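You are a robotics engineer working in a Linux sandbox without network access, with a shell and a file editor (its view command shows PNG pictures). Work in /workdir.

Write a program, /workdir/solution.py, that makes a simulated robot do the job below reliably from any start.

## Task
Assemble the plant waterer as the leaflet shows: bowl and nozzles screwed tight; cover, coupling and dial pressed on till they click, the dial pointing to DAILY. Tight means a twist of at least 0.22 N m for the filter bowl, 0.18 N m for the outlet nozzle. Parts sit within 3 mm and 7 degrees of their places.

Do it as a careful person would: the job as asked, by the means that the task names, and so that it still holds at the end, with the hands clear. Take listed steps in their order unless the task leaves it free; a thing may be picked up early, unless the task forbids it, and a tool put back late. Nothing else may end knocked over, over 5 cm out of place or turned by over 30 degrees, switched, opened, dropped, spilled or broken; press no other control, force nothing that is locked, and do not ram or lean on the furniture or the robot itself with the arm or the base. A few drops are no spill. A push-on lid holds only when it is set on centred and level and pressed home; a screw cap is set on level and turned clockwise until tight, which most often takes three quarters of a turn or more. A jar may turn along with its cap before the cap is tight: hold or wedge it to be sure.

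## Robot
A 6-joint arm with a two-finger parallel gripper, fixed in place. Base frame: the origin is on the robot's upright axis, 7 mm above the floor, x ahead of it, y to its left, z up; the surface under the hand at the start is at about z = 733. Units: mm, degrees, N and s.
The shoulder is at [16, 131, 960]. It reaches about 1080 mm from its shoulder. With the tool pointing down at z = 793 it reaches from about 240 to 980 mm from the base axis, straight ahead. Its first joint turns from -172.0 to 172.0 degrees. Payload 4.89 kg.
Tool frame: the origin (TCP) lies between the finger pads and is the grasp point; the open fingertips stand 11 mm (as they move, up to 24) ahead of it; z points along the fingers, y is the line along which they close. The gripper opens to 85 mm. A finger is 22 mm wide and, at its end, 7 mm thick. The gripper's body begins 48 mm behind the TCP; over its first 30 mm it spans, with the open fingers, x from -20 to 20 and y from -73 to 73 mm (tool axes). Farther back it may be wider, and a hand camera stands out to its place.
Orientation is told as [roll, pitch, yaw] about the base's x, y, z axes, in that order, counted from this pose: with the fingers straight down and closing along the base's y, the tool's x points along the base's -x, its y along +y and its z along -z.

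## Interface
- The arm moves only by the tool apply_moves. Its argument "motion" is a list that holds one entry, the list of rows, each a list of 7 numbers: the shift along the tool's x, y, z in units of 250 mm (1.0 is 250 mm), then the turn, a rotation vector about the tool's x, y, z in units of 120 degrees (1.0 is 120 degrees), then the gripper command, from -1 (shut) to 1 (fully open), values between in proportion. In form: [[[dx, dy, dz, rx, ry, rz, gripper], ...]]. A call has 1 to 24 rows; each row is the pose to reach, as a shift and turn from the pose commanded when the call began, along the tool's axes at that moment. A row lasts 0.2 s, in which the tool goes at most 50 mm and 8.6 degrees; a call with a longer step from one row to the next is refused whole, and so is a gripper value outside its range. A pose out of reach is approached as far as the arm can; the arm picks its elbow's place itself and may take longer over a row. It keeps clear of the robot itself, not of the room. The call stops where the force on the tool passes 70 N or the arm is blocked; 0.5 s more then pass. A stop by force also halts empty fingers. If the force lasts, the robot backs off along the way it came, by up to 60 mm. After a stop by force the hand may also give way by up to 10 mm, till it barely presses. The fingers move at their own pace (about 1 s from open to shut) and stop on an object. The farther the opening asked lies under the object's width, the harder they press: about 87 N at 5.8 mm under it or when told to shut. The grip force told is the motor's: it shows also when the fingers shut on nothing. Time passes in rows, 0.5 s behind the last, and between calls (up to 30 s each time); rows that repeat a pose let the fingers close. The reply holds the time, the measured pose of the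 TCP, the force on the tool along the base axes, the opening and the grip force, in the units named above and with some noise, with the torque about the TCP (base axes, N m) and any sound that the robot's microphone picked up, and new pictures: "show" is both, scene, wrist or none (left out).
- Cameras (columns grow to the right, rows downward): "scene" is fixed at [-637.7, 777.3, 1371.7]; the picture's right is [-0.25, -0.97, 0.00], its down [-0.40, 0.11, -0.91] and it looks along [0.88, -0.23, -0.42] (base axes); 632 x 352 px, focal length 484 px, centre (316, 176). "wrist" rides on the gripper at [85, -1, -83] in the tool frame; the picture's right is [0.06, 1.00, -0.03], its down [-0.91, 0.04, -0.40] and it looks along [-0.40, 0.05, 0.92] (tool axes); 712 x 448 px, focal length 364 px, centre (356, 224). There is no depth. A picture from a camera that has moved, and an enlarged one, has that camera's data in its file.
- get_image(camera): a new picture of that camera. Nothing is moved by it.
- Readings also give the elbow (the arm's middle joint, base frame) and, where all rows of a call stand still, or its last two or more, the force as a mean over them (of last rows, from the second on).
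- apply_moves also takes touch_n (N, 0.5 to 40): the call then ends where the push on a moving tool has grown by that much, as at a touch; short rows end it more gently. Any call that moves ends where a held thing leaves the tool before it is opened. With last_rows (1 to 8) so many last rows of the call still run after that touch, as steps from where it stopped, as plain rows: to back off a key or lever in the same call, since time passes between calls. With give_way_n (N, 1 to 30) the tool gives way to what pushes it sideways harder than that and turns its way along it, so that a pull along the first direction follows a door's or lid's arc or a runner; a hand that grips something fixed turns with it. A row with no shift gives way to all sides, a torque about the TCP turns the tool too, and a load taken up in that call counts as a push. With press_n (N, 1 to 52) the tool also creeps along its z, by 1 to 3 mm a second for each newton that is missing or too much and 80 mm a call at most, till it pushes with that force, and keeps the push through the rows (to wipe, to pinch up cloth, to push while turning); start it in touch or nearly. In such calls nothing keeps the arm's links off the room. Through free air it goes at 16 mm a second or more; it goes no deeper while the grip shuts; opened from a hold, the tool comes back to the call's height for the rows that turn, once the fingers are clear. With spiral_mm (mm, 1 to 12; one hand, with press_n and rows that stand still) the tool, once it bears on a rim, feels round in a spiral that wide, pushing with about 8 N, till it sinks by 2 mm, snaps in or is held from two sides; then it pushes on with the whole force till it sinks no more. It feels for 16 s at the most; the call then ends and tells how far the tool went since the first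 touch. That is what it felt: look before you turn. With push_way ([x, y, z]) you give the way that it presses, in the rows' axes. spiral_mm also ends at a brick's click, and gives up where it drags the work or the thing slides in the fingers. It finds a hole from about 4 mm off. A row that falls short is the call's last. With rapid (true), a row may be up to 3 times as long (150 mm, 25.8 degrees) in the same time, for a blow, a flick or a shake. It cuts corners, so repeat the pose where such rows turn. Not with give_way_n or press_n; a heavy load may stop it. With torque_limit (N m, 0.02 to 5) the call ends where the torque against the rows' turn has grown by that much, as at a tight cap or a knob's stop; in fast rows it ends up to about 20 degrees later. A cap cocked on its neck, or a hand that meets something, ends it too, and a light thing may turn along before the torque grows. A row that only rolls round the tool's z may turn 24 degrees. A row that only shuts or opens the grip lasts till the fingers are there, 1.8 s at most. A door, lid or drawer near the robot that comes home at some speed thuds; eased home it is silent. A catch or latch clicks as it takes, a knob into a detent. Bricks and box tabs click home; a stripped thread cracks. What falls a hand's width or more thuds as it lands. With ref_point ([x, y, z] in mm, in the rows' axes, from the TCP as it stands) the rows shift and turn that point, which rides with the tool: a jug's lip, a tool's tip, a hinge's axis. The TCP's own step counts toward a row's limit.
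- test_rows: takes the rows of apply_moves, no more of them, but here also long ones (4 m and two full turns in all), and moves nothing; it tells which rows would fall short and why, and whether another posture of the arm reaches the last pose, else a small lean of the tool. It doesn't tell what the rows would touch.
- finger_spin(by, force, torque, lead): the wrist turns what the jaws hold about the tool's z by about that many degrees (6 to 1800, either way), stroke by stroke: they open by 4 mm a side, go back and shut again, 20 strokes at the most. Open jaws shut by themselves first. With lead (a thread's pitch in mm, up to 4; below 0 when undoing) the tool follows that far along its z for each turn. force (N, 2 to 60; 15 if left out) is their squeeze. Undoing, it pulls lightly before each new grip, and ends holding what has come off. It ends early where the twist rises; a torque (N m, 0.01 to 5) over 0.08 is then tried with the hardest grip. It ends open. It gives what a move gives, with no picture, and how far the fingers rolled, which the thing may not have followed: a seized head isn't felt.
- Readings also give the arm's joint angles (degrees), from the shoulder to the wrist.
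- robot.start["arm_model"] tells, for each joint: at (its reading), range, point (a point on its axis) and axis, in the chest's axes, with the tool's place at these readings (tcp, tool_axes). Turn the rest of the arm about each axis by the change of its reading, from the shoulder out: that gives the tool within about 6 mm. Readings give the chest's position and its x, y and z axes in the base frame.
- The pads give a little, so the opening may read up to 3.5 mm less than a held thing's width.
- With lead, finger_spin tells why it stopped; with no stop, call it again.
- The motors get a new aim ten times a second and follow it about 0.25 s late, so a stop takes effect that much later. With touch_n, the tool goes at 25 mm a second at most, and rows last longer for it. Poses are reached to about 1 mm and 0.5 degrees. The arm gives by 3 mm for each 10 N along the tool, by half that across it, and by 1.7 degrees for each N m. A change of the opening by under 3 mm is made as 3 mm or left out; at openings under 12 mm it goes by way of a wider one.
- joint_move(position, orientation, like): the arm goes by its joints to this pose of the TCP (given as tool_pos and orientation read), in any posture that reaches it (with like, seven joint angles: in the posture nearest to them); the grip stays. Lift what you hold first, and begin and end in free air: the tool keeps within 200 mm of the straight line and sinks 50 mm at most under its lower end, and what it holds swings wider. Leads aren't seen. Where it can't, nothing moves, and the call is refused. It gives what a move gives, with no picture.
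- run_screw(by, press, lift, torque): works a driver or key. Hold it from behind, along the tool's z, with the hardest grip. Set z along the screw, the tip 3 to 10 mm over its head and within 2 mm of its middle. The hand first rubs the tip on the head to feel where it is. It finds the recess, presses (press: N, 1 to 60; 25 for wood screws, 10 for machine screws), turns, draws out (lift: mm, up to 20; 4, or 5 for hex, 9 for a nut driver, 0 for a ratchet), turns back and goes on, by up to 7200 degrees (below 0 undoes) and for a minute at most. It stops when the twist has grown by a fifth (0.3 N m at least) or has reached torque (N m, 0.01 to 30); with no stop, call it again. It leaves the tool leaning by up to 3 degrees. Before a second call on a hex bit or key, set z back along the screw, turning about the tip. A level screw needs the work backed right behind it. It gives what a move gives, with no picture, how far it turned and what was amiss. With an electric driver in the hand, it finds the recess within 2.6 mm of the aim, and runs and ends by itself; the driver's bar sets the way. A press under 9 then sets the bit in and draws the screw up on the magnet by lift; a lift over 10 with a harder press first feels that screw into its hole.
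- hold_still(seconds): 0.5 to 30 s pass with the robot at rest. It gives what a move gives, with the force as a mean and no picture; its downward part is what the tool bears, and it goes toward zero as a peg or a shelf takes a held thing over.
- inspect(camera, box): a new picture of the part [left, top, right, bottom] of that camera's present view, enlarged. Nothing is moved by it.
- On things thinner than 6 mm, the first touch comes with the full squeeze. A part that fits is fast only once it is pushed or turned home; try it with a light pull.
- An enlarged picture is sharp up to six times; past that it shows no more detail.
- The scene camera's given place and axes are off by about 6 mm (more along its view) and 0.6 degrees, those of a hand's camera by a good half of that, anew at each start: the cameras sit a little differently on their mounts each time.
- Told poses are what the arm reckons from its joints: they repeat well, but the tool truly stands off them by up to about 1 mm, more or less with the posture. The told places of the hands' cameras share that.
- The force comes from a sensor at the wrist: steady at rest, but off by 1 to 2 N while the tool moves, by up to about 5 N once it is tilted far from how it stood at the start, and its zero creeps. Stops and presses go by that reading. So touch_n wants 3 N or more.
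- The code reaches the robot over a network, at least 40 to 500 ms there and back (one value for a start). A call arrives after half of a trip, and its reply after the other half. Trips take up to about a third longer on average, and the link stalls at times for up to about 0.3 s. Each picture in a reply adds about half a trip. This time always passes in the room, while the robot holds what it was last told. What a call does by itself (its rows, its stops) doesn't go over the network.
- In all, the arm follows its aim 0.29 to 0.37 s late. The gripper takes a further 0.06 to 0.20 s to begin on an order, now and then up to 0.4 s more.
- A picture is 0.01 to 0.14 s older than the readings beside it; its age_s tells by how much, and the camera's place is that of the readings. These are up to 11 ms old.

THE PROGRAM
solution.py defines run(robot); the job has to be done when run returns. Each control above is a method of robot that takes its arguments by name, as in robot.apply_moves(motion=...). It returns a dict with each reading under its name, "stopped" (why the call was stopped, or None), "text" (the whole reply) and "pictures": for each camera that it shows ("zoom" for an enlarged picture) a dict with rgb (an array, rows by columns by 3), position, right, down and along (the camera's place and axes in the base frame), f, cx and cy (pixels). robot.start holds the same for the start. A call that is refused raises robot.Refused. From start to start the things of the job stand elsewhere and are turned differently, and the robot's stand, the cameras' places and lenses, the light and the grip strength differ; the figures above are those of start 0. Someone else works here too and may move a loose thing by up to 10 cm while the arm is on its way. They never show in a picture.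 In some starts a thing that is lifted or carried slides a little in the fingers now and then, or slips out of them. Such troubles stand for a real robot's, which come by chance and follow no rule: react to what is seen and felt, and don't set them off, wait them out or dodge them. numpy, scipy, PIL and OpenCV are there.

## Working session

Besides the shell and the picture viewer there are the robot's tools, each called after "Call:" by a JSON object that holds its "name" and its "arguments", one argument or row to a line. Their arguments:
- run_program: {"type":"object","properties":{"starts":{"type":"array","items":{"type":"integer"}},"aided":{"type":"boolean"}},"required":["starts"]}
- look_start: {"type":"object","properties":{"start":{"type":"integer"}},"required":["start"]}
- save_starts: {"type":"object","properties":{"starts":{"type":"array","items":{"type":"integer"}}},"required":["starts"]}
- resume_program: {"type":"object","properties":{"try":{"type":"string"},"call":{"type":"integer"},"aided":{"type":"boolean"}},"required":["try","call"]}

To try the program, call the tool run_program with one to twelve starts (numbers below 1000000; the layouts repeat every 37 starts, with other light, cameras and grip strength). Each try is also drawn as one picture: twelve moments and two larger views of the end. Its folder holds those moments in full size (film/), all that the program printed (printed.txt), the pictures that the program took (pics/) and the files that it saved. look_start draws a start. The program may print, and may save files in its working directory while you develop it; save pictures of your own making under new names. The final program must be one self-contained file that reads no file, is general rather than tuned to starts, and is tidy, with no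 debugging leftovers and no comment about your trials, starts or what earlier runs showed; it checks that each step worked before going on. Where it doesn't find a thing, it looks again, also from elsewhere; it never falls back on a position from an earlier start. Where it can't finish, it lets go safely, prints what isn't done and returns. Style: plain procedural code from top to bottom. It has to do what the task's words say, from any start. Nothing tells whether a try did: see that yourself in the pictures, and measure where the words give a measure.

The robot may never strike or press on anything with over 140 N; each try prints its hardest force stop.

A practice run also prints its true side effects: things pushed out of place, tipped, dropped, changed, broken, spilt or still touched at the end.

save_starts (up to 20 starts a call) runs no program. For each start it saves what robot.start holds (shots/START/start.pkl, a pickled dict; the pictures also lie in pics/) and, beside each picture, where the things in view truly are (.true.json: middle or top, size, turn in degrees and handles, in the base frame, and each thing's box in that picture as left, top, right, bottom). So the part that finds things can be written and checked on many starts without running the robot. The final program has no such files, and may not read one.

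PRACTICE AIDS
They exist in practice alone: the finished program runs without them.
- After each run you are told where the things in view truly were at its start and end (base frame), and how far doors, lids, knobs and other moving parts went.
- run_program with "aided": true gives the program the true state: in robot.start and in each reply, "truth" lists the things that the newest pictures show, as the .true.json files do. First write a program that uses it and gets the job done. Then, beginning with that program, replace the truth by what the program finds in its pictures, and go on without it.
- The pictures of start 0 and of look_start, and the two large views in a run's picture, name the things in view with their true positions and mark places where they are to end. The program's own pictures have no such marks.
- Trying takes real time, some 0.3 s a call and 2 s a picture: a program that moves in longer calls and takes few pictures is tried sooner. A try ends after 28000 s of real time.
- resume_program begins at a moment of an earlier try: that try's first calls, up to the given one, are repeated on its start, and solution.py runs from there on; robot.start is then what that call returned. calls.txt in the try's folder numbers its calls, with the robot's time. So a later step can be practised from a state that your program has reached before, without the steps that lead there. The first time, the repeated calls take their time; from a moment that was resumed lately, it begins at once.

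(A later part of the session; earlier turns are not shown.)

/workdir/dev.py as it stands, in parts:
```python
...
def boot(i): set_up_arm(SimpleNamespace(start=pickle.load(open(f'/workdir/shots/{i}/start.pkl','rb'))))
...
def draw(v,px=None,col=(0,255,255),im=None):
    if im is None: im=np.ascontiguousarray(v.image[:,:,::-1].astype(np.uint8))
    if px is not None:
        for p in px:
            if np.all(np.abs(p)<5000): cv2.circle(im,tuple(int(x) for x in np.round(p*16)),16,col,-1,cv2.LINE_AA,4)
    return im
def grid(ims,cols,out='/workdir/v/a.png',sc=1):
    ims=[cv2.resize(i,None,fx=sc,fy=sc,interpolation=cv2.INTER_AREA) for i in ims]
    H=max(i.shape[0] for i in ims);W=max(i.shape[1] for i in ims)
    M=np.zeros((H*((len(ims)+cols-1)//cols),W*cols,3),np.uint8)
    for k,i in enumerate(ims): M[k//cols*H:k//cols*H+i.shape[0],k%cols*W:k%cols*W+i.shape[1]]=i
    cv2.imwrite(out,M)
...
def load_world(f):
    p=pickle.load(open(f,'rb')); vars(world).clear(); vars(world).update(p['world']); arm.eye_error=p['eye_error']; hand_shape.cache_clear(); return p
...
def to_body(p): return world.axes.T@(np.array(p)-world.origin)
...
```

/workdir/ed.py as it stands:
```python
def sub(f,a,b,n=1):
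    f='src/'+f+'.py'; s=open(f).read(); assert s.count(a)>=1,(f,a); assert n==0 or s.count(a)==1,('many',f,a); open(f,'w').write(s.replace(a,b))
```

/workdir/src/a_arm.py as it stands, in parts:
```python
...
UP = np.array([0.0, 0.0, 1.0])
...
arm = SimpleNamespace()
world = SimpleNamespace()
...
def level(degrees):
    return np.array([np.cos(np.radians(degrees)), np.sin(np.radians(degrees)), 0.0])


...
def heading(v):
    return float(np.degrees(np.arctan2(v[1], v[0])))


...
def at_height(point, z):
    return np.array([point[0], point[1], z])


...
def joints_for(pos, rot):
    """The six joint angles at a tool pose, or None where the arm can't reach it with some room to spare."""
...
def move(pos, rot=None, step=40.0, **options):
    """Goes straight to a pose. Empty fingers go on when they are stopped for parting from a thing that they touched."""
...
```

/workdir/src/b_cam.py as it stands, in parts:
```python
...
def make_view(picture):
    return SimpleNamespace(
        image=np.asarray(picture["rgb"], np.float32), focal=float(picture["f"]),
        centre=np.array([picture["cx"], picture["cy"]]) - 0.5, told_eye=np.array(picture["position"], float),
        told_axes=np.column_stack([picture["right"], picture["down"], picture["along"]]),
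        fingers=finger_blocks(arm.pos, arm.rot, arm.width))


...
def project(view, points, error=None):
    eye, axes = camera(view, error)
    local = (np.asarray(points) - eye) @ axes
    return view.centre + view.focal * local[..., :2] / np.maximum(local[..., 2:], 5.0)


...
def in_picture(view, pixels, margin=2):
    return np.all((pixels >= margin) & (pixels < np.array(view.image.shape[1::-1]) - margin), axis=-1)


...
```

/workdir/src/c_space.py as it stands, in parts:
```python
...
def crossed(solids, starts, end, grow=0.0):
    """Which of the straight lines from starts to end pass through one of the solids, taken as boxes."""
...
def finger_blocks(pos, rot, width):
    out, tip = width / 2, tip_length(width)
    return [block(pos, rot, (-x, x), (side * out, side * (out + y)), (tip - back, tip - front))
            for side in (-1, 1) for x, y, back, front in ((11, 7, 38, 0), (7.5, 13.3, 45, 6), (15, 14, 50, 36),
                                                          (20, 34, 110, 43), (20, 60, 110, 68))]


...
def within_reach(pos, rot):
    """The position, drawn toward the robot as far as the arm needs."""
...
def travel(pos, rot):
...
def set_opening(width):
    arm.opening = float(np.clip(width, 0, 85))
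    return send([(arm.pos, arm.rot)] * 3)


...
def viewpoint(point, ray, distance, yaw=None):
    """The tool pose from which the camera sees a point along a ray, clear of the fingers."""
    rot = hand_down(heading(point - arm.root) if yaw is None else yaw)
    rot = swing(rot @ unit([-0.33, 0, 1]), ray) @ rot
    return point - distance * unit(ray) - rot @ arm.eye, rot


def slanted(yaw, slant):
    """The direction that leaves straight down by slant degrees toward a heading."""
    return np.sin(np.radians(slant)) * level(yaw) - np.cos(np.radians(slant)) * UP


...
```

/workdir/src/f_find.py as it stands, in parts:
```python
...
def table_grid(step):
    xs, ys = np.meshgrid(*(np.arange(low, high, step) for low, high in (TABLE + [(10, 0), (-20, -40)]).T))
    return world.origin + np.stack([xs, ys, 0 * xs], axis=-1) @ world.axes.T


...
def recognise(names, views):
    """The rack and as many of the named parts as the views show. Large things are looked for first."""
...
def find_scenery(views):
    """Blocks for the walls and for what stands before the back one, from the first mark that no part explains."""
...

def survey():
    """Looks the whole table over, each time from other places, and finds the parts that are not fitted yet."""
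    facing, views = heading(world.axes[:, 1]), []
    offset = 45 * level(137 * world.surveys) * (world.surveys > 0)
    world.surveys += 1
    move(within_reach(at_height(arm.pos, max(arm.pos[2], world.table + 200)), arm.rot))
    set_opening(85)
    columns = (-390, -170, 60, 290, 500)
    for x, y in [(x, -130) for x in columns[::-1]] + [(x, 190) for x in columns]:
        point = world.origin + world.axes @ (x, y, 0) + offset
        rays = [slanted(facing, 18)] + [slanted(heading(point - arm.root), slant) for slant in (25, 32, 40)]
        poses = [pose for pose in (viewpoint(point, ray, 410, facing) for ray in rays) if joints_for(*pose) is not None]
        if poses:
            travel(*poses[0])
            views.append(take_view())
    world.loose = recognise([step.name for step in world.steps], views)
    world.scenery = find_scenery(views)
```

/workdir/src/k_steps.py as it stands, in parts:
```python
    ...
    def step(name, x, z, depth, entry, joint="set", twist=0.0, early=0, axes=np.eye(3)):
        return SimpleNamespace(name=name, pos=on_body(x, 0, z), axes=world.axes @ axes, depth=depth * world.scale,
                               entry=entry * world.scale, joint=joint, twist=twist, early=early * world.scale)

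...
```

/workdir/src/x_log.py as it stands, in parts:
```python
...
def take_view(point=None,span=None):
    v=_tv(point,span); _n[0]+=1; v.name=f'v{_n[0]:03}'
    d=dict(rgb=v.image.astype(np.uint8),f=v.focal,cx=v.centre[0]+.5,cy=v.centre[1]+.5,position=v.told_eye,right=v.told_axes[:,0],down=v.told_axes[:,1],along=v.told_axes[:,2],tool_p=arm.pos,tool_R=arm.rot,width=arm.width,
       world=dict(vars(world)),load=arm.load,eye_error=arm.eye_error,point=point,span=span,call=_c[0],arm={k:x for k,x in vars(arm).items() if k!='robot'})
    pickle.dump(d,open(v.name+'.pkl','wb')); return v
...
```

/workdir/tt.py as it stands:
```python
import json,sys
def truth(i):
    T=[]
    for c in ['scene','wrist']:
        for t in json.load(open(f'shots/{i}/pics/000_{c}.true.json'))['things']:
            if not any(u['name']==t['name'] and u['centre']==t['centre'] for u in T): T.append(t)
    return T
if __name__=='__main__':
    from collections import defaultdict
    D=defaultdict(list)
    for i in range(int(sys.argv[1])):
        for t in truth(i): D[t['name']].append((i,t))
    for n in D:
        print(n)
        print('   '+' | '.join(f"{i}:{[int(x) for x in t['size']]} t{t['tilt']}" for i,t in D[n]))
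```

```bash
cd /workdir && cat src/j_fit.py src/k_steps.py src/x_log.py src/x5.py src/x6.py
```

```text
# ---------------------------------------------------------------- fetching a part

def from_above(part, upright, lean, free):
    """The grasps that lean no more than this and leave so much of a standing part's lower end free.

    Where the seal overhangs what it lies on, it would duck under fingers that don't reach past it.
    """
    grasps, height = grasps_of(part.name), part.kind.height * world.scale
    if part.name == "seal":
        rim = circle(part.pos, part.kind.radius * world.scale, 24, part.axes)[:, :3]
        if np.mean(rim[:, 2] - top_under(rim, obstacles(but=part)) > 6) > 0.4:
            grasps = [grasp for grasp in grasps if grasp.lowest + grasp.highest < -5]
    if upright:
        return [grasp for grasp in grasps if grasp.lean <= lean and grasp.lowest > free]
    return [grasp for grasp in grasps if 180 - grasp.lean <= lean and height - grasp.highest > free]


def final_grasp(part, step):
    lean = {"set": 60, "lay": 30}.get(step.joint, 0)
    grasps = from_above(part, step.axes[2, 2] > 0, lean, part.kind.free * world.scale)
    for early in sorted({step.early * (step.joint == "lay"), step.early}):
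        pos = step.pos + early * UP
        plan = best_grasp(part, grasps, turned_places(part.name, pos, step.axes)[:1 if part.name == "dial" else None])
        if plan:
            return plan
    return None


def standing_grasp(part):
    return best_grasp(part, from_above(part, True, 60, 0.5), turned_places(part.name, free_spot(part), world.axes))


def laying_grasp(part, top_first):
    """A grasp to lay a part on a free spot, with its top or its foot toward the robot.

    If the hand can't lean enough for that, the part is set down aslant, so that it tips onto its side.
    """
    spot = free_spot(part)
    for slant in (0, 25, 40):
        top = slanted(heading(spot - arm.root) + 180 * top_first, 90 + slant * round(part.axes[2, 2]))
        places = [resting(part.name, spot, axes) for _, axes in turned_places(part.name, spot, pointing(top), 90)]
        plan = best_grasp(part, grasps_of(part.name), [(place.pos, place.axes) for place in places])
        if plan or abs(part.axes[2, 2]) < 0.5:
            break
    return plan


def bring_to_free_spot(part, upright):
    """Stands a part on a free spot or, if it can't be stood in one go, lays it there. None if it can't be taken."""
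    plan = (upright and standing_grasp(part)) or (part.name != "seal" and laying_grasp(part, upright))
    if not plan:
        return None
    pick(part, plan[0])
    return set_down(plan[1])


def make_room_round(part):
    """Moves the nearest neighbour that can be taken out of the way."""
    for other in sorted(world.loose, key=lambda other: np.linalg.norm(other.centre - part.centre)):
        if other is not part and other.name != "rack" and np.linalg.norm(other.centre - part.centre) < 130:
            if bring_to_free_spot(examine(other), True):
                return
    raise Setback(f"the fingers can't get at the {part.name}")


def fetch(step):
    """Takes a part for a step, held so that it can be fitted, and gives the axes that it will have there."""
    parts = [part for part in world.loose if part.name == step.name]
    if not parts:
        raise Setback(f"the {step.name} is not to be seen")
    part = max(parts, key=lambda part: 200 * part.axes[:, 2] @ step.axes[:, 2]
               + gap_between(np.array([[*part.centre, 0]]), obstacles(but=part), 90))
    for _ in range(5):
        part = examine(part)
        plan = final_grasp(part, step)
        if plan:
            pick(part, plan[0])
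            return plan[1][1]
        moved = bring_to_free_spot(part, step.axes[2, 2] > 0)
        if moved is None:
            make_room_round(part)
        part = moved or part
    raise Setback(f"the {step.name} could not be turned the right way up")


# ---------------------------------------------------------------- fitting the parts

def leaflet_steps():
    """The parts in the leaflet's order.

    x, z: the foot's place on the body. depth: how far over that place the part can first meet something.
    entry: how far over it the part has passed the last rim. early: how far over it the fingers may let go.
    twist: what makes it tight.
    """
    def step(name, x, z, depth, entry, joint="set", twist=0.0, early=0, axes=np.eye(3)):
        return SimpleNamespace(name=name, pos=on_body(x, 0, z), axes=world.axes @ axes, depth=depth * world.scale,
                               entry=entry * world.scale, joint=joint, twist=twist, early=early * world.scale)

    return [step("seal", FILTER_X, BODY_TOP, 24, 10, "lay", early=25),
            step("screen", FILTER_X, NECK_TOP, 12, 8),
            step("bowl", FILTER_X, 43, 57, 11, "screw", 0.22),
            step("battery", BATTERY_HOLES[0], 37, 33, 29, early=14),
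            step("battery", BATTERY_HOLES[1], 87.5, 33, 29, early=14, axes=turn((0, 1, 0), 180)),
            step("cover", 0, 55, 33, 12, "click"),
            *(step(colour + " dripper", x, 40, 12, 9) for colour, x in zip(DRIPPER_COLOURS, OUTLETS)),
            *(step("nozzle", x, 42, 19, 8.5, "screw", 0.18) for x in OUTLETS),
            step("dial", DIAL_X, 40, 10, 7, "click", axes=turn(UP, -90)),
            step("coupling", INLET_X, 43, 22, 17, "click")]


def height_over(step):
    return held_part().pos[2] - step.pos[2]


def bring_over(step, axes):
    """Brings the held part to just over the first thing that it can meet at its place."""
    pos, rot = pose_for((step.pos, axes))
    travel(pos + (step.depth + 28) * UP, rot)
    check_load()
    pos, rot = pose_for((step.pos, axes))
    lean = angle_between(rot[:, 2], -UP)
    if (min(room_at(pos + (step.early + 1) * UP, rot, arm.width, obstacles())) < 0
            or lean > {"click": 8, "screw": 3}.get(step.joint, 70)):
        raise Setback(f"the {step.name} has slid too far in the fingers")
    if move(pos + (step.depth + 6) * UP, rot, step=4, touch_n=4)["stopped"]:
        move(arm.pos + 25 * UP, step=8)
        raise Setback(f"the {step.name} was stopped over its place")
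    settle(pos, rot, max(arm.load.pos, 2 * arm.load.centre - arm.load.pos, key=lambda end: end[2]))


def insert(step, axes):
    """Lowers the held part past the rims of its place, feeling round if it lands on one. Tells if it clicked."""
    for _ in range(3):
        bring_over(step, axes)
        feel_by(-(height_over(step) + 3) * UP)
        log('  put',world.settled,held_part().pos-step.pos,arm.force); take_view(step.pos+15*UP,80) #DEV
        for _ in range(2):
            if holding() and height_over(step) > step.entry:
                if clicked(press_down(9, spiral_mm=4)):
                    return True
                log('  spiral',held_part().pos-step.pos,arm.force) #DEV
        if not holding():
            raise Setback(f"the {step.name} has slipped out of the fingers")
        if height_over(step) < step.entry + 1.5:
            return False
        move(arm.pos + (step.depth + 28 - height_over(step)) * UP, step=5)
    raise Setback(f"the {step.name} does not go onto its place")


def reach_down_to(point, width, yaw):
    """Lowers the empty fingers, opened to a width, till their tips are at a point or touch something.

    Gives the tool's position with the tips at the point.
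    """
    rot = min((hand_down(heading(world.axes[:, 0]) + yaw + flip) for flip in (0, 180)),
              key=lambda rot: abs(wrist_roll(point, rot)))
    pos = point + tip_length(width) * UP
    travel(pos + 26 * UP, rot)
    set_opening(width)
    settle(pos, rot, tip_length(width) * UP)
    feel_by(at_height(arm.pos, pos[2]) - arm.pos, step=2)
    return pos


def back_off_to(pos):
    if arm.force[2] > 5:
        press_down(2)
    move(pos, step=5)


def push_seal(z, opening, yaw, most):
    """Pushes the seal's top down to a height on the body, with the fingertips, and tells whether it got there."""
    pos = reach_down_to(on_body(FILTER_X, 0, z) - UP, opening * world.scale, yaw)
    log('  seal',arm.pos-pos,round(arm.width/world.scale,1),world.settled) #DEV
    if z == NECK_TOP and arm.pos[2] - pos[2] > 4:
        middle = at_height(pos, arm.pos[2])
        rub = [(middle + 2.2 * level(yaw), arm.rot) for yaw in range(0, 400, 20)] + [(middle, arm.rot)] * 2
        send(rub, press_n=6)
        log('   press',arm.pos-pos,arm.force) #DEV
    for force in range(12, most + 1, 12):
        if arm.pos[2] - pos[2] > 1.8:
            press_down(force)
            log('   press',arm.pos-pos,arm.force) #DEV
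    there = arm.pos[2] - pos[2] < 2.3
    back_off_to(pos + 26 * UP)
    return there


def seat_seal(step):
    """Centres the seal on the filter's neck, starts it level, pushes it right down and tells whether it lies flat."""
    seal = KINDS["seal"]
    for most in (36, 48, 48):
        for yaw in (45, 135):
            pos = reach_down_to(step.pos + 2 * UP, (2 * seal.radius + 18) * world.scale, yaw)
            set_opening(2 * seal.radius * world.scale + 0.5)
            log('  centre',arm.pos-pos,arm.width/world.scale); take_view(step.pos,70) #DEV
            set_opening(arm.width + 8)
            move(pos + 26 * UP, step=8)
        if any(push_seal(NECK_TOP, 26, yaw, most) for yaw in (135, 45)):
            flat = 0
            for yaw in (135, 45, 135, 45):
                flat = (flat + 1) * push_seal(BODY_TOP + seal.height, 2 * seal.through + 3, yaw, 48)
                if flat == 2:
                    return True
    return False


def press_home(step):
    """Presses on a part's top with the fingertips, harder and harder, and tells whether it has gone home."""
    top = step.pos + KINDS[step.name].height * world.scale * max(step.axes[2, 2], 0) * UP
    pos = reach_down_to(top - UP, 0, 0)
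    log('  top',arm.pos-pos) #DEV
    for force in (12, 25, 40, 52, 52):
        home = clicked(press_down(force)) or (step.joint == "set" and arm.pos[2] - pos[2] < 2.2)
        if home:
            break
    else:
        home = clicked(move(arm.pos - 3 * UP, step=0.5))
    log('  click',home,force,arm.pos-pos,arm.force) #DEV
    back_off_to(pos + 26 * UP)
    return home


def screw_tight(step):
    """Turns the part between the fingers clockwise until it takes half as much again as the twist asked for."""
    for _ in range(3):
        reply = take_reading(arm.robot.finger_spin(by=900, force=20, torque=1.5 * step.twist, lead=2))
        log('  spin',held_part().pos-step.pos,repr(reply['stopped']),extra(reply)) #DEV
        if "torque asked for" in (reply["stopped"] or ""):
            return True
    return False


def put_on(step, axes):
    """Fits the held part, lets go of it and tells whether it was felt or heard to go home."""
    if step.joint == "lay":
        bring_over(step, axes)
        feel_by(-6 * UP)
        let_go()
        return seat_seal(step)
    home = insert(step, axes)
    if step.joint == "set":
        home = height_over(step) < 1.8
    elif step.joint == "screw":
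        home = screw_tight(step)
    log('  home',home,held_part().pos-step.pos) #DEV
    let_go()
    return home or (step.joint != "screw" and press_home(step))


def covers_green(seal, views):
    """Whether the seal's ring hides the green of the body, whose neck has edges much like the seal's."""
    greens = []
    for radius, view in product((18.7, 29), views):
        ring = circle(2 * seal.centre - seal.pos, radius * world.scale, 48, seal.axes)[:, :3]
        red, green, blue = np.log(sample(view.image, project(view, ring)[None])[0] + 15).T
        greens.append(np.median(2 * green - red - blue))
    log('  greens',np.array(greens)*100) #DEV
    return np.mean(greens[:2]) < np.mean(greens[2:]) - 0.15


def look_at_place(step, axes):
    """The part as it is seen at or over its place, or None if it is not there."""
    part, views = replace_loose(None, make_part(step.name, step.pos, axes)), []
    for pose in two_viewpoints(part):
        travel(*pose)
        views.append(close_view(part))
    replace_loose(part)
    seen, share = measured(part, views)
    first=share #DEV
    if share < 0.75:
        other, better = best_of([measured(make_part(step.name, step.pos + z * UP, axes), views)
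                                 for z in np.arange(3, step.entry + 6, 3)], 1)[0]
        if better > share + 0.08:
            seen, share = other, better
    log('  seat',(seen.pos-step.pos)@world.axes/world.scale,round(angle_between(seen.axes[:,2],axes[:,2]),1),round(angle_between(seen.axes[:,0],axes[:,0]),1),f'sh{first:.2f}/{share:.2f}') #DEV
    return seen if share > 0.45 and (step.name != "seal" or covers_green(seen, views)) else None


def do_step(step):
    axes = fetch(step)
    home = put_on(step, axes)
    part = look_at_place(step, axes)
    if part and part.pos[2] - step.pos[2] > 1.8 and step.joint in ("lay", "set"):
        home = seat_seal(step) if step.joint == "lay" else press_home(step)
        part = look_at_place(step, axes)
    if part is None:
        raise Setback(f"the {step.name} is not at its place")
    turned = angle_between(part.axes[:, 0], step.axes[:, 0]) * (step.name == "dial")
    if (not home or np.linalg.norm(part.pos - step.pos) > 2.8
            or max(turned, angle_between(part.axes[:, 2], step.axes[:, 2])) > 5.5):
        replace_loose(None, part)
        raise Setback(f"the {step.name} does not sit right")
    world.fitted.append(part)


def assemble():
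    """Does the steps in their order. After a setback it frees the hand, looks the table over and tries again."""
    setbacks = 0
    while world.steps != [] and setbacks < TRIES_PER_STEP:
        try:
            if world.steps is None:
                measure_body()
                world.steps = leaflet_steps()
            if setbacks or not world.surveys:
                survey()
                log('survey',len(world.loose),'of',len(world.steps)+1) #DEV
            do_step(world.steps[0])
            world.steps.pop(0)
            setbacks = 0
        except (Setback, arm.robot.Refused) as setback:
            print("Setback:", setback)
            log('SETBACK',setback) #DEV
            if getattr(world,'stop',False): return #DEV
            setbacks += 1
            empty_hand()


def run(robot):
    set_up_arm(robot)
    world.loose, world.fitted, world.scenery, world.surveys, world.steps = [], [], [], 0, None
    assemble()
    move(within_reach(at_height(arm.pos, max(arm.pos[2], ROUGH_TABLE_Z + 250)), arm.rot))
    if world.steps is None:
        print("Nothing is done: the waterer's body was not found.")
    elif world.steps:
        print("Not fitted:", ", ".join(step.name for step in world.steps))
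    else:
        print("The waterer is assembled.")

import pickle, time
np.set_printoptions(precision=1,suppress=True,linewidth=170,floatmode='fixed',sign=' ')
_tv=take_view
_n=[0]
def take_view(point=None,span=None):
    v=_tv(point,span); _n[0]+=1; v.name=f'v{_n[0]:03}'
    d=dict(rgb=v.image.astype(np.uint8),f=v.focal,cx=v.centre[0]+.5,cy=v.centre[1]+.5,position=v.told_eye,right=v.told_axes[:,0],down=v.told_axes[:,1],along=v.told_axes[:,2],tool_p=arm.pos,tool_R=arm.rot,width=arm.width,
       world=dict(vars(world)),load=arm.load,eye_error=arm.eye_error,point=point,span=span,call=_c[0],arm={k:x for k,x in vars(arm).items() if k!='robot'})
    pickle.dump(d,open(v.name+'.pkl','wb')); return v
def log(*a):
    with open('log.txt','a') as f: print(f'{_n[0]}c{_c[0]}',*[str(x).replace('  ',' ').replace('[ ','[') if isinstance(x,np.ndarray) else x for x in a],file=f)
def extra(r):
    return ' | '.join(l for l in r['text'].split('\n') if l.split(':')[0] not in ('t','tool_pos','orientation','contact_force','torque','gripper_width','grip_force','joint angles','elbow','chest position','chest axes',"joints allow a turn about the tool's z of"))
def sound(r): return ' '.join(l for l in r['text'].split('\n') if 'sound' in l or 'click' in l or 'heard' in l)
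_c=[0]
class _Proxy:
    def __init__(s,r): s.r=r; s.start=r.start; s.Refused=r.Refused
    def __getattr__(s,n):
        f=getattr(s.r,n)
        def g(**k):
            _c[0]+=1; r=f(**k)
            with open('trace.txt','a') as o: print(_c[0],n,{a:b for a,b in k.items() if a not in('motion','camera','box')} or '',len(k['motion'][0]) if 'motion' in k else '',*([r['tool_pos'],r['orientation'],r['contact_force'],r['torque'],r['gripper_width'],r['grip_force'],extra(r)] if 'tool_pos' in r else []),file=o)
            return r
        return g
_run=run
def run(robot):
    t=time.time(); _run(_Proxy(robot)); log('END wall',round(time.time()-t),'cpu',round(time.process_time()))
def restore(robot):
    import base64,zlib
    d=pickle.loads(zlib.decompress(base64.b64decode(_STATE))); vars(world).update(d['world']); vars(arm).update(d['arm']); arm.robot=robot; _c[0]=d['call']; _n[0]=d['n']
    take_reading(robot.hold_still(seconds=0.5))
def _run(robot):
    restore(robot); n=len(world.steps); world.steps=leaflet_steps()[-n:]; world.resumed=True
    world.loose=[make_part(p.name,p.pos,p.axes) for p in world.loose]
    assemble()
def _run(robot):
    restore(robot); world.steps=leaflet_steps(); step=world.steps[0]
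    world.loose=[make_part(p.name,p.pos,p.axes) for p in world.loose]
    set_opening(arm.width+8); move(arm.pos+30*UP,step=8)
    for yaw in (135,45,135):
        pos=reach_down_to(on_body(FILTER_X,0,50),26*world.scale,yaw); rot=arm.rot
        log('T',arm.pos-pos,arm.width/world.scale); take_view(step.pos+12*UP,70)
        for r in (1.5,2.5,3.2):
            if arm.pos[2]-pos[2]>1.5:
                c=at_height(pos,arm.pos[2])
                rep=send([(c+r*level(a),rot) for a in range(0,400,20)]+[(c,rot)]*2,press_n=5,push_way=(-arm.rot[2]).tolist())
                log(r,arm.pos-pos,arm.force,rep['stopped']); take_view(step.pos+12*UP,70)
        done=arm.pos[2]-pos[2]<=1.5
        back_off_to(pos+26*UP); take_view(step.pos+12*UP,70)
        if done: break
```

```bash
cd /workdir && cat dev.py ed.py res.py lg.sh sm.py t_chain.py; ls runs | tail -30; tail -40 runs/024_start10/log.txt
```

```text
import pickle,glob,sys,time,json,re
import numpy as np
np.set_printoptions(precision=2,suppress=True,linewidth=170)
for f in sorted(glob.glob('/workdir/src/[a-w]_*.py')): exec(compile(open(f).read(),f,'exec'))
def boot(i): set_up_arm(SimpleNamespace(start=pickle.load(open(f'/workdir/shots/{i}/start.pkl','rb'))))
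def V(f):
    p=pickle.load(open(f,'rb')); arm.width=p.get('width') or 0; arm.pos=p['tool_p']; arm.rot=p['tool_R']; v=make_view(p); v.tool=(p['tool_p'],p['tool_R']); v.name=f.split('/')[-1][:-4]; return v
def draw(v,px=None,col=(0,255,255),im=None):
    if im is None: im=np.ascontiguousarray(v.image[:,:,::-1].astype(np.uint8))
    if px is not None:
        for p in px:
            if np.all(np.abs(p)<5000): cv2.circle(im,tuple(int(x) for x in np.round(p*16)),16,col,-1,cv2.LINE_AA,4)
    return im
def grid(ims,cols,out='/workdir/v/a.png',sc=1):
    ims=[cv2.resize(i,None,fx=sc,fy=sc,interpolation=cv2.INTER_AREA) for i in ims]
    H=max(i.shape[0] for i in ims);W=max(i.shape[1] for i in ims)
    M=np.zeros((H*((len(ims)+cols-1)//cols),W*cols,3),np.uint8)
    for k,i in enumerate(ims): M[k//cols*H:k//cols*H+i.shape[0],k%cols*W:k%cols*W+i.shape[1]]=i
    cv2.imwrite(out,M)
from tt import truth
def load_world(f):
    p=pickle.load(open(f,'rb')); vars(world).clear(); vars(world).update(p['world']); arm.eye_error=p['eye_error']; hand_shape.cache_clear(); return p
def survey_views(i):
    boot(i); fs=sorted(glob.glob(f'/workdir/runs/007_start{i}/v*.pkl'))[-6:]
    load_world(fs[-1]); place_body(world.origin,heading(world.axes[:,0]),world.scale); return [V(f) for f in fs]
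def to_body(p): return world.axes.T@(np.array(p)-world.origin)
NAMES={'filter seal':'seal','filter screen':'screen','filter bowl':'bowl','timer battery':'battery','battery cover':'cover','outlet nozzle':'nozzle'}
def short(n):
    for k in KINDS:
        if k in n and not (k=='battery' and 'cover' in n): return k
def axes_for(z,yaw=0): return swing(UP,z)@turn(UP,yaw)
def true_parts(T):
    out=[]
    for t in T:
        n=short(t['name'])
        if not n: continue
        c=np.array(t['centre'],float); h=KINDS[n].height*world.scale/2
        zs=[UP] if t['tilt']<20 else [-UP] if t['tilt']>160 else [level(t['yaw']),-level(t['yaw'])]
        out.append([make_part(n,c-h*z,axes_for(z,t['yaw'])) for z in zs])
    return out
def show_part(v,p,im=None,col=(0,255,255)):
    eye=camera(v)[0]; e,s=part_edges(p.name,p.axes.T@(eye-p.pos)/world.scale)
    return draw(v,project(v,moved_edges(e,p.pos,p.axes,world.scale)[s,:3]),col,im)
def crop(v,im,p,r=45,size=260):
    c=project(v,p.centre); z=v.focal/((p.centre-camera(v)[0])@v.told_axes[:,2]); k=size/(2*r*z)
    return cv2.warpAffine(im,np.array([[k,0,size/2-k*c[0]],[0,k,size/2-k*c[1]]]),(size,size),flags=cv2.INTER_AREA)
def log(*a): print(*a)
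def sub(f,a,b,n=1):
    f='src/'+f+'.py'; s=open(f).read(); assert s.count(a)>=1,(f,a); assert n==0 or s.count(a)==1,('many',f,a); open(f,'w').write(s.replace(a,b))
# res.py rundir view [file with _run]  -> builds solution.py for resume_program
import sys,pickle,base64,zlib,os
from types import SimpleNamespace
p=pickle.load(open(f'runs/{sys.argv[1]}/v{int(sys.argv[2]):03}.pkl','rb'))
w=pickle.load(open(f'runs/{sys.argv[1]}/v{int(os.environ.get("W",sys.argv[2])):03}.pkl','rb'))
d=dict(world=w['world'],arm=p['arm'],call=p.get('call',0)+int(os.environ.get('OFF',0)),n=int(sys.argv[2]))
open('/tmp/state.py','w').write('\n_STATE='+repr(base64.b64encode(zlib.compress(pickle.dumps(d))))+'\n')
os.system('sh mk.sh /tmp/state.py '+' '.join(sys.argv[3:])); print('call',d['call'])
# lg.sh run : only the unusual lines
for d in runs/$1*; do echo "-- $d"; python - $d <<'P'
import sys,re
L=open(sys.argv[1]+'/log.txt').read().split('\n'); name=''
for l in L:
    m=re.search(r'examine (.*) m(0\.\d+) sh(\d\.\d+)',l); show=False
    if m: name=m[1]; show=float(m[2])<.5 or float(m[3])<.62
    if re.search('SETBACK|SLID|TIPPED|spiral|push|touched|lift|END|click False|neighbour|NOTE',l): show=True
    m=re.search(r'survey (\d+) of (\d+)',l)
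    if m and m[1]!=m[2]: show=True
    m=re.search(r'(seat|load).*sh(\d\.\d+)/',l)
    if m and float(m[2])<.6: show=True
    m=re.search(r'pre .*sh(\d\.\d+)',l)
    if m and float(m[1])<.55: show=True
    m=re.search(r'seat \[(.*)\] (\S+) (\S+)',l)
    if m and (max(abs(float(x)) for x in m[1].split())>1.3 or float(m[2])>2 or (name=='dial' and float(m[3])>2)): show=True
    m=re.search(r'down \[(.*)\]',l)
    if m and abs(float(m[1].split()[2]))>1.5: show=True
    if show: print(name[:9].replace(' ','_'),re.sub(' +',' ',l)[:125])
P
done
# sm.py run cols size start:view ...  : brightened whole pictures
exec(open('dev.py').read())
ims=[]; S=int(sys.argv[3])
for a in sys.argv[4:]:
    i,n=a.split(':'); p=pickle.load(open(f'runs/{sys.argv[1]}_start{i}/v{int(n):03}.pkl','rb')); im=p['rgb'][:,:,::-1].astype(np.float32)
    h,w=im.shape[:2]
    if p['point'] is not None: im=im[:,(w-h)//2:(w+h)//2]
    im=np.clip(255*(im/200)**0.6,0,255).astype(np.uint8); im=cv2.resize(im,(S*im.shape[1]//h,S),interpolation=cv2.INTER_AREA)
    cv2.putText(im,a,(5,20),0,.6,(0,255,255),2); ims.append(im)
grid(ims,int(sys.argv[2]))
exec(open('dev.py').read())
from multiprocessing import Pool
def job(k):
    boot(10); load_world('runs/024_start10/v040.pkl'); arm.width=40
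    steps=leaflet_steps(); st=steps[k]; world.fitted=[make_part(s.name,s.pos,s.axes) for s in steps[:k]]
    base=[make_part(p.name,p.pos,p.axes) for p in world.loose]
    for s in steps[1:k+1]: base.pop([i for i,p in enumerate(base) if p.name==s.name][0])
    out=[]; t=time.time()
    poses=[('up',np.eye(3)),('over',turn((0,1,0),180))]+[(f's{y}',world.axes@turn(UP,y)@turn((0,1,0),90)) for y in (0,100,260)]
    if 'dripper' in st.name: poses.append(('t',turn((0,1,0),76)))
    if st.name=='cover': poses+= [(f'l{y}',world.axes@turn(UP,y)@turn((1,0,0),90)) for y in (0,180)]
    for nm,ax in poses:
        part=resting(st.name,on_body(0,0,0)+world.axes@(120,-230,0),ax); world.loose=base+[part]; ch=''
        for _ in range(5):
            pl=final_grasp(part,st); kind='F'
            if not pl:
                up=st.axes[2,2]>0
                pl=up and standing_grasp(part); kind='S'
                if not pl: pl=laying_grasp(part,up); kind='L'
            if not pl: ch+='NONE'; break
            ch+=kind+re.sub(r'lean(\d+) hold(\d+).*',r'\1/\2',pl[0].info)
            if kind=='F': break
            part=replace_loose(part,make_part(part.name,*pl[1]))
        else: ch+='LOOP'
        out.append(nm+':'+ch)
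    return f'{st.name} {time.time()-t:.0f}s '+' '.join(out)
with Pool(6) as p: print('\n'.join(p.map(job,[int(a) for a in sys.argv[1:]] or [1,2,3,4,5,7,11,14,15])))
018_start5
018_start6
018_start7
018_start8
018_start9
019_start2
020_start2
021_start0
021_start1
021_start10
021_start11
021_start2
021_start3
021_start4
021_start5
021_start6
021_start7
021_start8
021_start9
022_start1
022_start3
022_start4
022_start7
023_start4
024_start0
024_start10
024_start11
024_start6
024_start7
024_start8
150c528   down [0.4 0.3 -2.7]
154c538 examine battery m0.78 sh0.78 [0.2 0.1 1.4] z -1.3 tilt 90
155c543 pick lean90 hold11 low-8.0 play4 c4.2+0.6+0.0 roll-0 pre [-0.0 0.2 -0.0] sh0.81
155c548   grip w-0.2 f42 err [0.4 -0.2 -0.4] F [-0.2 -0.9 0.9] s0.4
156c551   load [-0.9 0.2 1.1] [-0.0 -1.2 0.2] sh0.94/0.94 f42  
156c553   down [-0.2 0.6 -1.4]
160c563 examine battery m0.80 sh0.69 [0.3 -0.2 0.4] z -1.0 tilt 90
161c568 pick lean90 hold11 low-8.0 play4 c4.2+0.2+0.0 roll0 pre [-0.2 0.1 -0.0] sh0.74
161c575   grip w-0.2 f42 err [-0.1 -0.3 1.0] F [-0.3 -0.9 0.5] s0.4
162c578   load [-1.0 0.1 1.5] [-0.0 -0.9 0.3] sh0.93/0.93 f42  
162c580   down [0.3 0.6 -1.0]
162c582 SETBACK the battery could not be turned the right way up
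172c606 survey 14 of 14
176c614 examine battery m0.82 sh0.78 [-0.3 0.6 -0.4] z -1.5 tilt 90
177c619 pick lean90 hold11 low-8.0 play4 c4.2+0.8+0.0 roll0 pre [-0.1 0.3 -0.0] sh0.78
177c625   grip w-0.2 f42 err [0.1 -0.2 -0.1] F [-0.5 -0.7 0.1] s0.6
178c628   load [-1.0 -0.0 1.4] [-0.0 -1.2 0.2] sh0.94/0.94 f42  
178c630   down [0.5 -0.1 -1.5]
182c640 examine battery m0.82 sh0.71 [-0.1 0.1 0.5] z -1.1 tilt 90
183c645 pick lean90 hold11 low-8.0 play4 c4.2+0.3+0.0 roll0 pre [0.0 0.1 -0.0] sh0.80
183c649   grip w-0.2 f42 err [-0.1 0.0 -0.1] F [-0.6 -0.7 0.5] s0.4
184c652   load [-0.9 0.1 1.4] [-0.0 -1.1 0.2] sh0.94/0.94 f42  
184c654   down [0.3 0.5 -1.0]
188c664 examine battery m0.81 sh0.78 [0.0 -0.1 -0.1] z -1.1 tilt 90
189c669 pick lean90 hold11 low-8.0 play4 c4.2+0.3+0.0 roll0 pre [-0.0 -0.0 -0.0] sh0.71
189c674   grip w-0.2 f42 err [-0.2 0.2 -0.2] F [-0.6 -1.0 0.3] s0.2
190c677   load [-0.9 0.1 1.7] [-0.0 -1.2 0.3] sh0.94/0.94 f42  
190c679   down [0.3 0.1 -1.0]
194c689 examine battery m0.80 sh0.75 [0.1 -0.4 -0.6] z -1.5 tilt 90
195c694 pick lean90 hold11 low-8.0 play4 c4.2+0.8+0.0 roll0 pre [-0.0 0.7 -0.0] sh0.84
195c698   grip w-0.2 f42 err [0.0 0.3 -0.3] F [-0.8 -0.4 0.2] s0.2
196c701   load [-1.6 0.0 1.0] [-0.0 -1.0 0.2] sh0.95/0.95 f41  
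196c703   down [-0.1 0.4 -1.7]
200c713 examine battery m0.80 sh0.77 [0.3 0.4 0.3] z -1.4 tilt 90
201c718 pick lean90 hold11 low-8.0 play4 c4.2+0.7+0.0 roll-0 pre [-0.1 0.2 -0.0] sh0.79
201c724   grip w-0.2 f42 err [-0.5 -0.4 -0.5] F [-0.8 -0.2 0.2] s0.6
202c727   load [-0.6 0.0 0.8] [-0.0 -1.4 0.3] sh0.94/0.94 f42  
202c729   down [-0.5 0.1 -1.7]
202c731 SETBACK the battery could not be turned the right way up
202c732 END wall 1101 cpu 123
```

```bash
cd /workdir && nproc && cat > t_cov.py <<'E'
exec(open('dev.py').read())
def fake_view(pos,rot):
    ax=rot@arm.eye_axes
    return SimpleNamespace(image=np.zeros((arm.frame[1],arm.frame[0],1)),focal=arm.focal,centre=arm.frame/2,told_eye=pos+rot@arm.eye,told_axes=ax,fingers=finger_blocks(pos,rot,85))
def old_poses(n):
    facing=heading(world.axes[:, 1]); offset = 45 * level(137 * n) * (n > 0); out=[]
    columns = (-390, -170, 60, 290, 500)
    for x, y in [(x, -130) for x in columns[::-1]] + [(x, 190) for x in columns]:
        point = world.origin + world.axes @ (x, y, 0) + offset
        rays = [slanted(facing, 18)] + [slanted(heading(point - arm.root), slant) for slant in (25, 32, 40)]
        poses = [pose for pose in (viewpoint(point, ray, 410, facing) for ray in rays) if joints_for(*pose) is not None]
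        out+=poses[:1]
    return out
ims=[]
for i in range(12):
    boot(i); load_world(f'runs/021_start{i}/v030.pkl')
    row=[]
    for n in range(4):
        world.surveys=n
        ps=old_poses(n) if len(sys.argv)<2 else survey_poses()
        g=table_grid(10); pts=g.reshape(-1,3)+10*UP; cnt=np.zeros(len(pts))
        for p in ps:
            v=fake_view(*p); cnt+=in_picture(v,project(v,pts),18)&~crossed(v.fingers,pts,v.told_eye,3)
        im=cv2.applyColorMap((np.minimum(cnt,4)*63).reshape(g.shape[:2]).astype(np.uint8)[::-1].copy(),cv2.COLORMAP_VIRIDIS)
        ims.append(cv2.copyMakeBorder(im,1,1,1,1,0,value=(0,0,255))); row.append(len(ps))
    print(i,to_body(arm.root).round(),round(heading(world.axes[:,1])),row)
grid(ims,8)
E
python t_cov.py
```

```text
2
0 [ -24. -655.  227.] 45 [10, 10, 10, 10]
1 [ 148. -586.  221.] 50 [10, 10, 10, 10]
2 [  98. -627.  224.] 40 [10, 10, 10, 10]
3 [   2. -706.  223.] 48 [10, 10, 10, 10]
4 [ 101. -577.  217.] 39 [10, 10, 10, 10]
5 [ 128. -719.  224.] 41 [10, 10, 10, 10]
6 [ 152. -580.  211.] 43 [10, 10, 10, 10]
7 [  22. -639.  222.] 50 [10, 10, 10, 10]
8 [ 141. -655.  221.] 46 [10, 10, 10, 10]
9 [ -23. -707.  226.] 40 [10, 10, 10, 10]
10 [  32. -599.  230.] 45 [10, 10, 10, 10]
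11 [  51. -584.  225.] 50 [10, 10, 10, 10]
```

View /workdir/v/a.png

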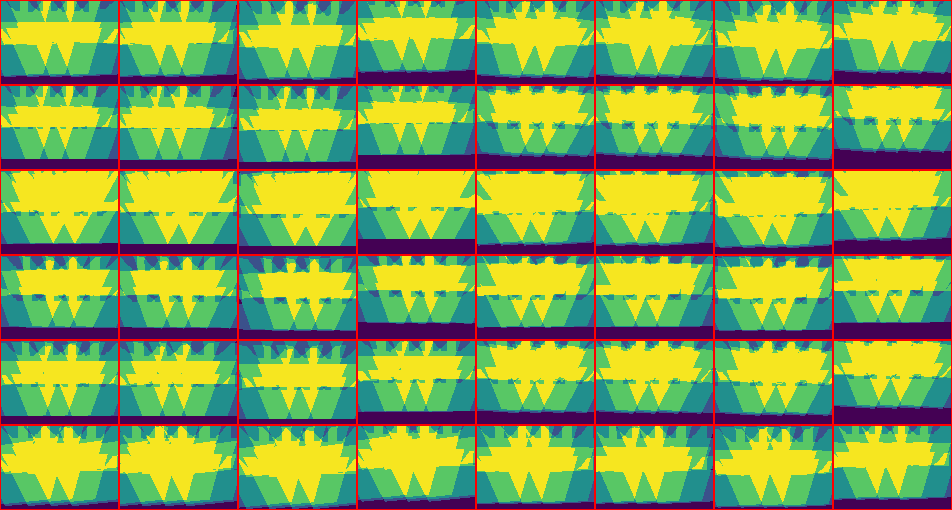

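```bash
cd /workdir && cat > /tmp/e.py <<'E'
exec(open('dev.py').read())
ims=[]
for i in (0,4,5,10):
    boot(i); load_world(f'runs/021_start{i}/v030.pkl'); arm.eye_error=np.zeros(6)
    v=make_view(arm.robot.start['pictures']['scene'])
    pts=[world.origin+world.axes@(x,y,0) for y in (-380,490) for x in range(-530,666,30)]+[world.origin+world.axes@(x,y,0) for x in (-530,665) for y in range(-380,490,30)]
    ims.append(draw(v,project(v,np.array(pts)),(0,0,255)))
grid(ims,2)
E
python /tmp/e.py
```

```text
(no output)
```

View /workdir/v/a.png

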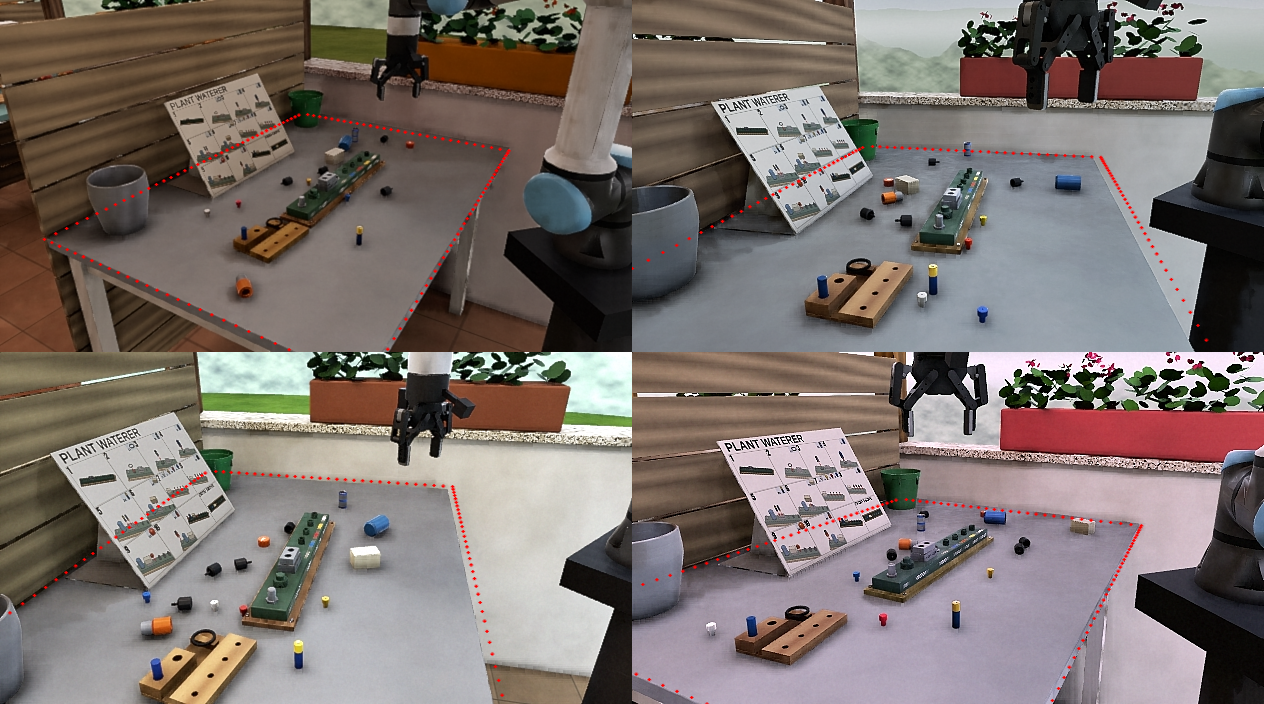

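```bash
cd /workdir && python - <<'E'
from ed import sub
s=open('src/f_find.py').read()
a=s[s.index('def survey():'):]
sub('f_find',a,'''def survey_poses():
    """Tool poses from which the camera sees the whole table; they differ from survey to survey."""
    facing, poses = heading(world.axes[:, 1]), []
    offset = 40 * level(137 * world.surveys) * (world.surveys > 0)
    columns = (-390, -170, 60, 290, 500)
    for row, y in enumerate((210, -40, -290)):
        for x in columns[::(-1) ** row]:
            point = world.origin + world.axes @ (x, y, 0) + offset
            rays = [slanted(facing, 18), *(slanted(heading(point - arm.root), slant) for slant in (25, 32, 40, 8, 0, -8))]
            options = [viewpoint(point, ray, 400, facing) for ray in rays]
            poses += [(pos, rot) for pos, rot in options
                      if joints_for(pos, rot) is not None and np.linalg.norm((pos - arm.root)[:2]) > 340][:1]
    return poses


def survey():
    """Looks the whole table over and finds the parts that are not fitted yet."""
    move(within_reach(at_height(arm.pos, max(arm.pos[2], world.table + 200)), arm.rot))
    set_opening(85)
    poses, views = survey_poses(), []
    world.surveys += 1
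    for pose in poses:
        travel(*pose)
        views.append(take_view())
    world.loose = recognise([step.name for step in world.steps], views)
    world.scenery = find_scenery(views)
''')
E
python t_cov.py new
```

```text
0 [ -24. -655.  227.] 45 [15, 15, 15, 15]
1 [ 148. -586.  221.] 50 [15, 15, 15, 15]
2 [  98. -627.  224.] 40 [15, 15, 15, 15]
3 [   2. -706.  223.] 48 [15, 15, 15, 15]
4 [ 101. -577.  217.] 39 [15, 15, 15, 15]
5 [ 128. -719.  224.] 41 [15, 15, 15, 15]
6 [ 152. -580.  211.] 43 [15, 15, 15, 15]
7 [  22. -639.  222.] 50 [15, 15, 15, 15]
8 [ 141. -655.  221.] 46 [15, 15, 15, 15]
9 [ -23. -707.  226.] 40 [15, 15, 15, 15]
10 [  32. -599.  230.] 45 [15, 15, 15, 15]
11 [  51. -584.  225.] 50 [15, 15, 15, 15]
```

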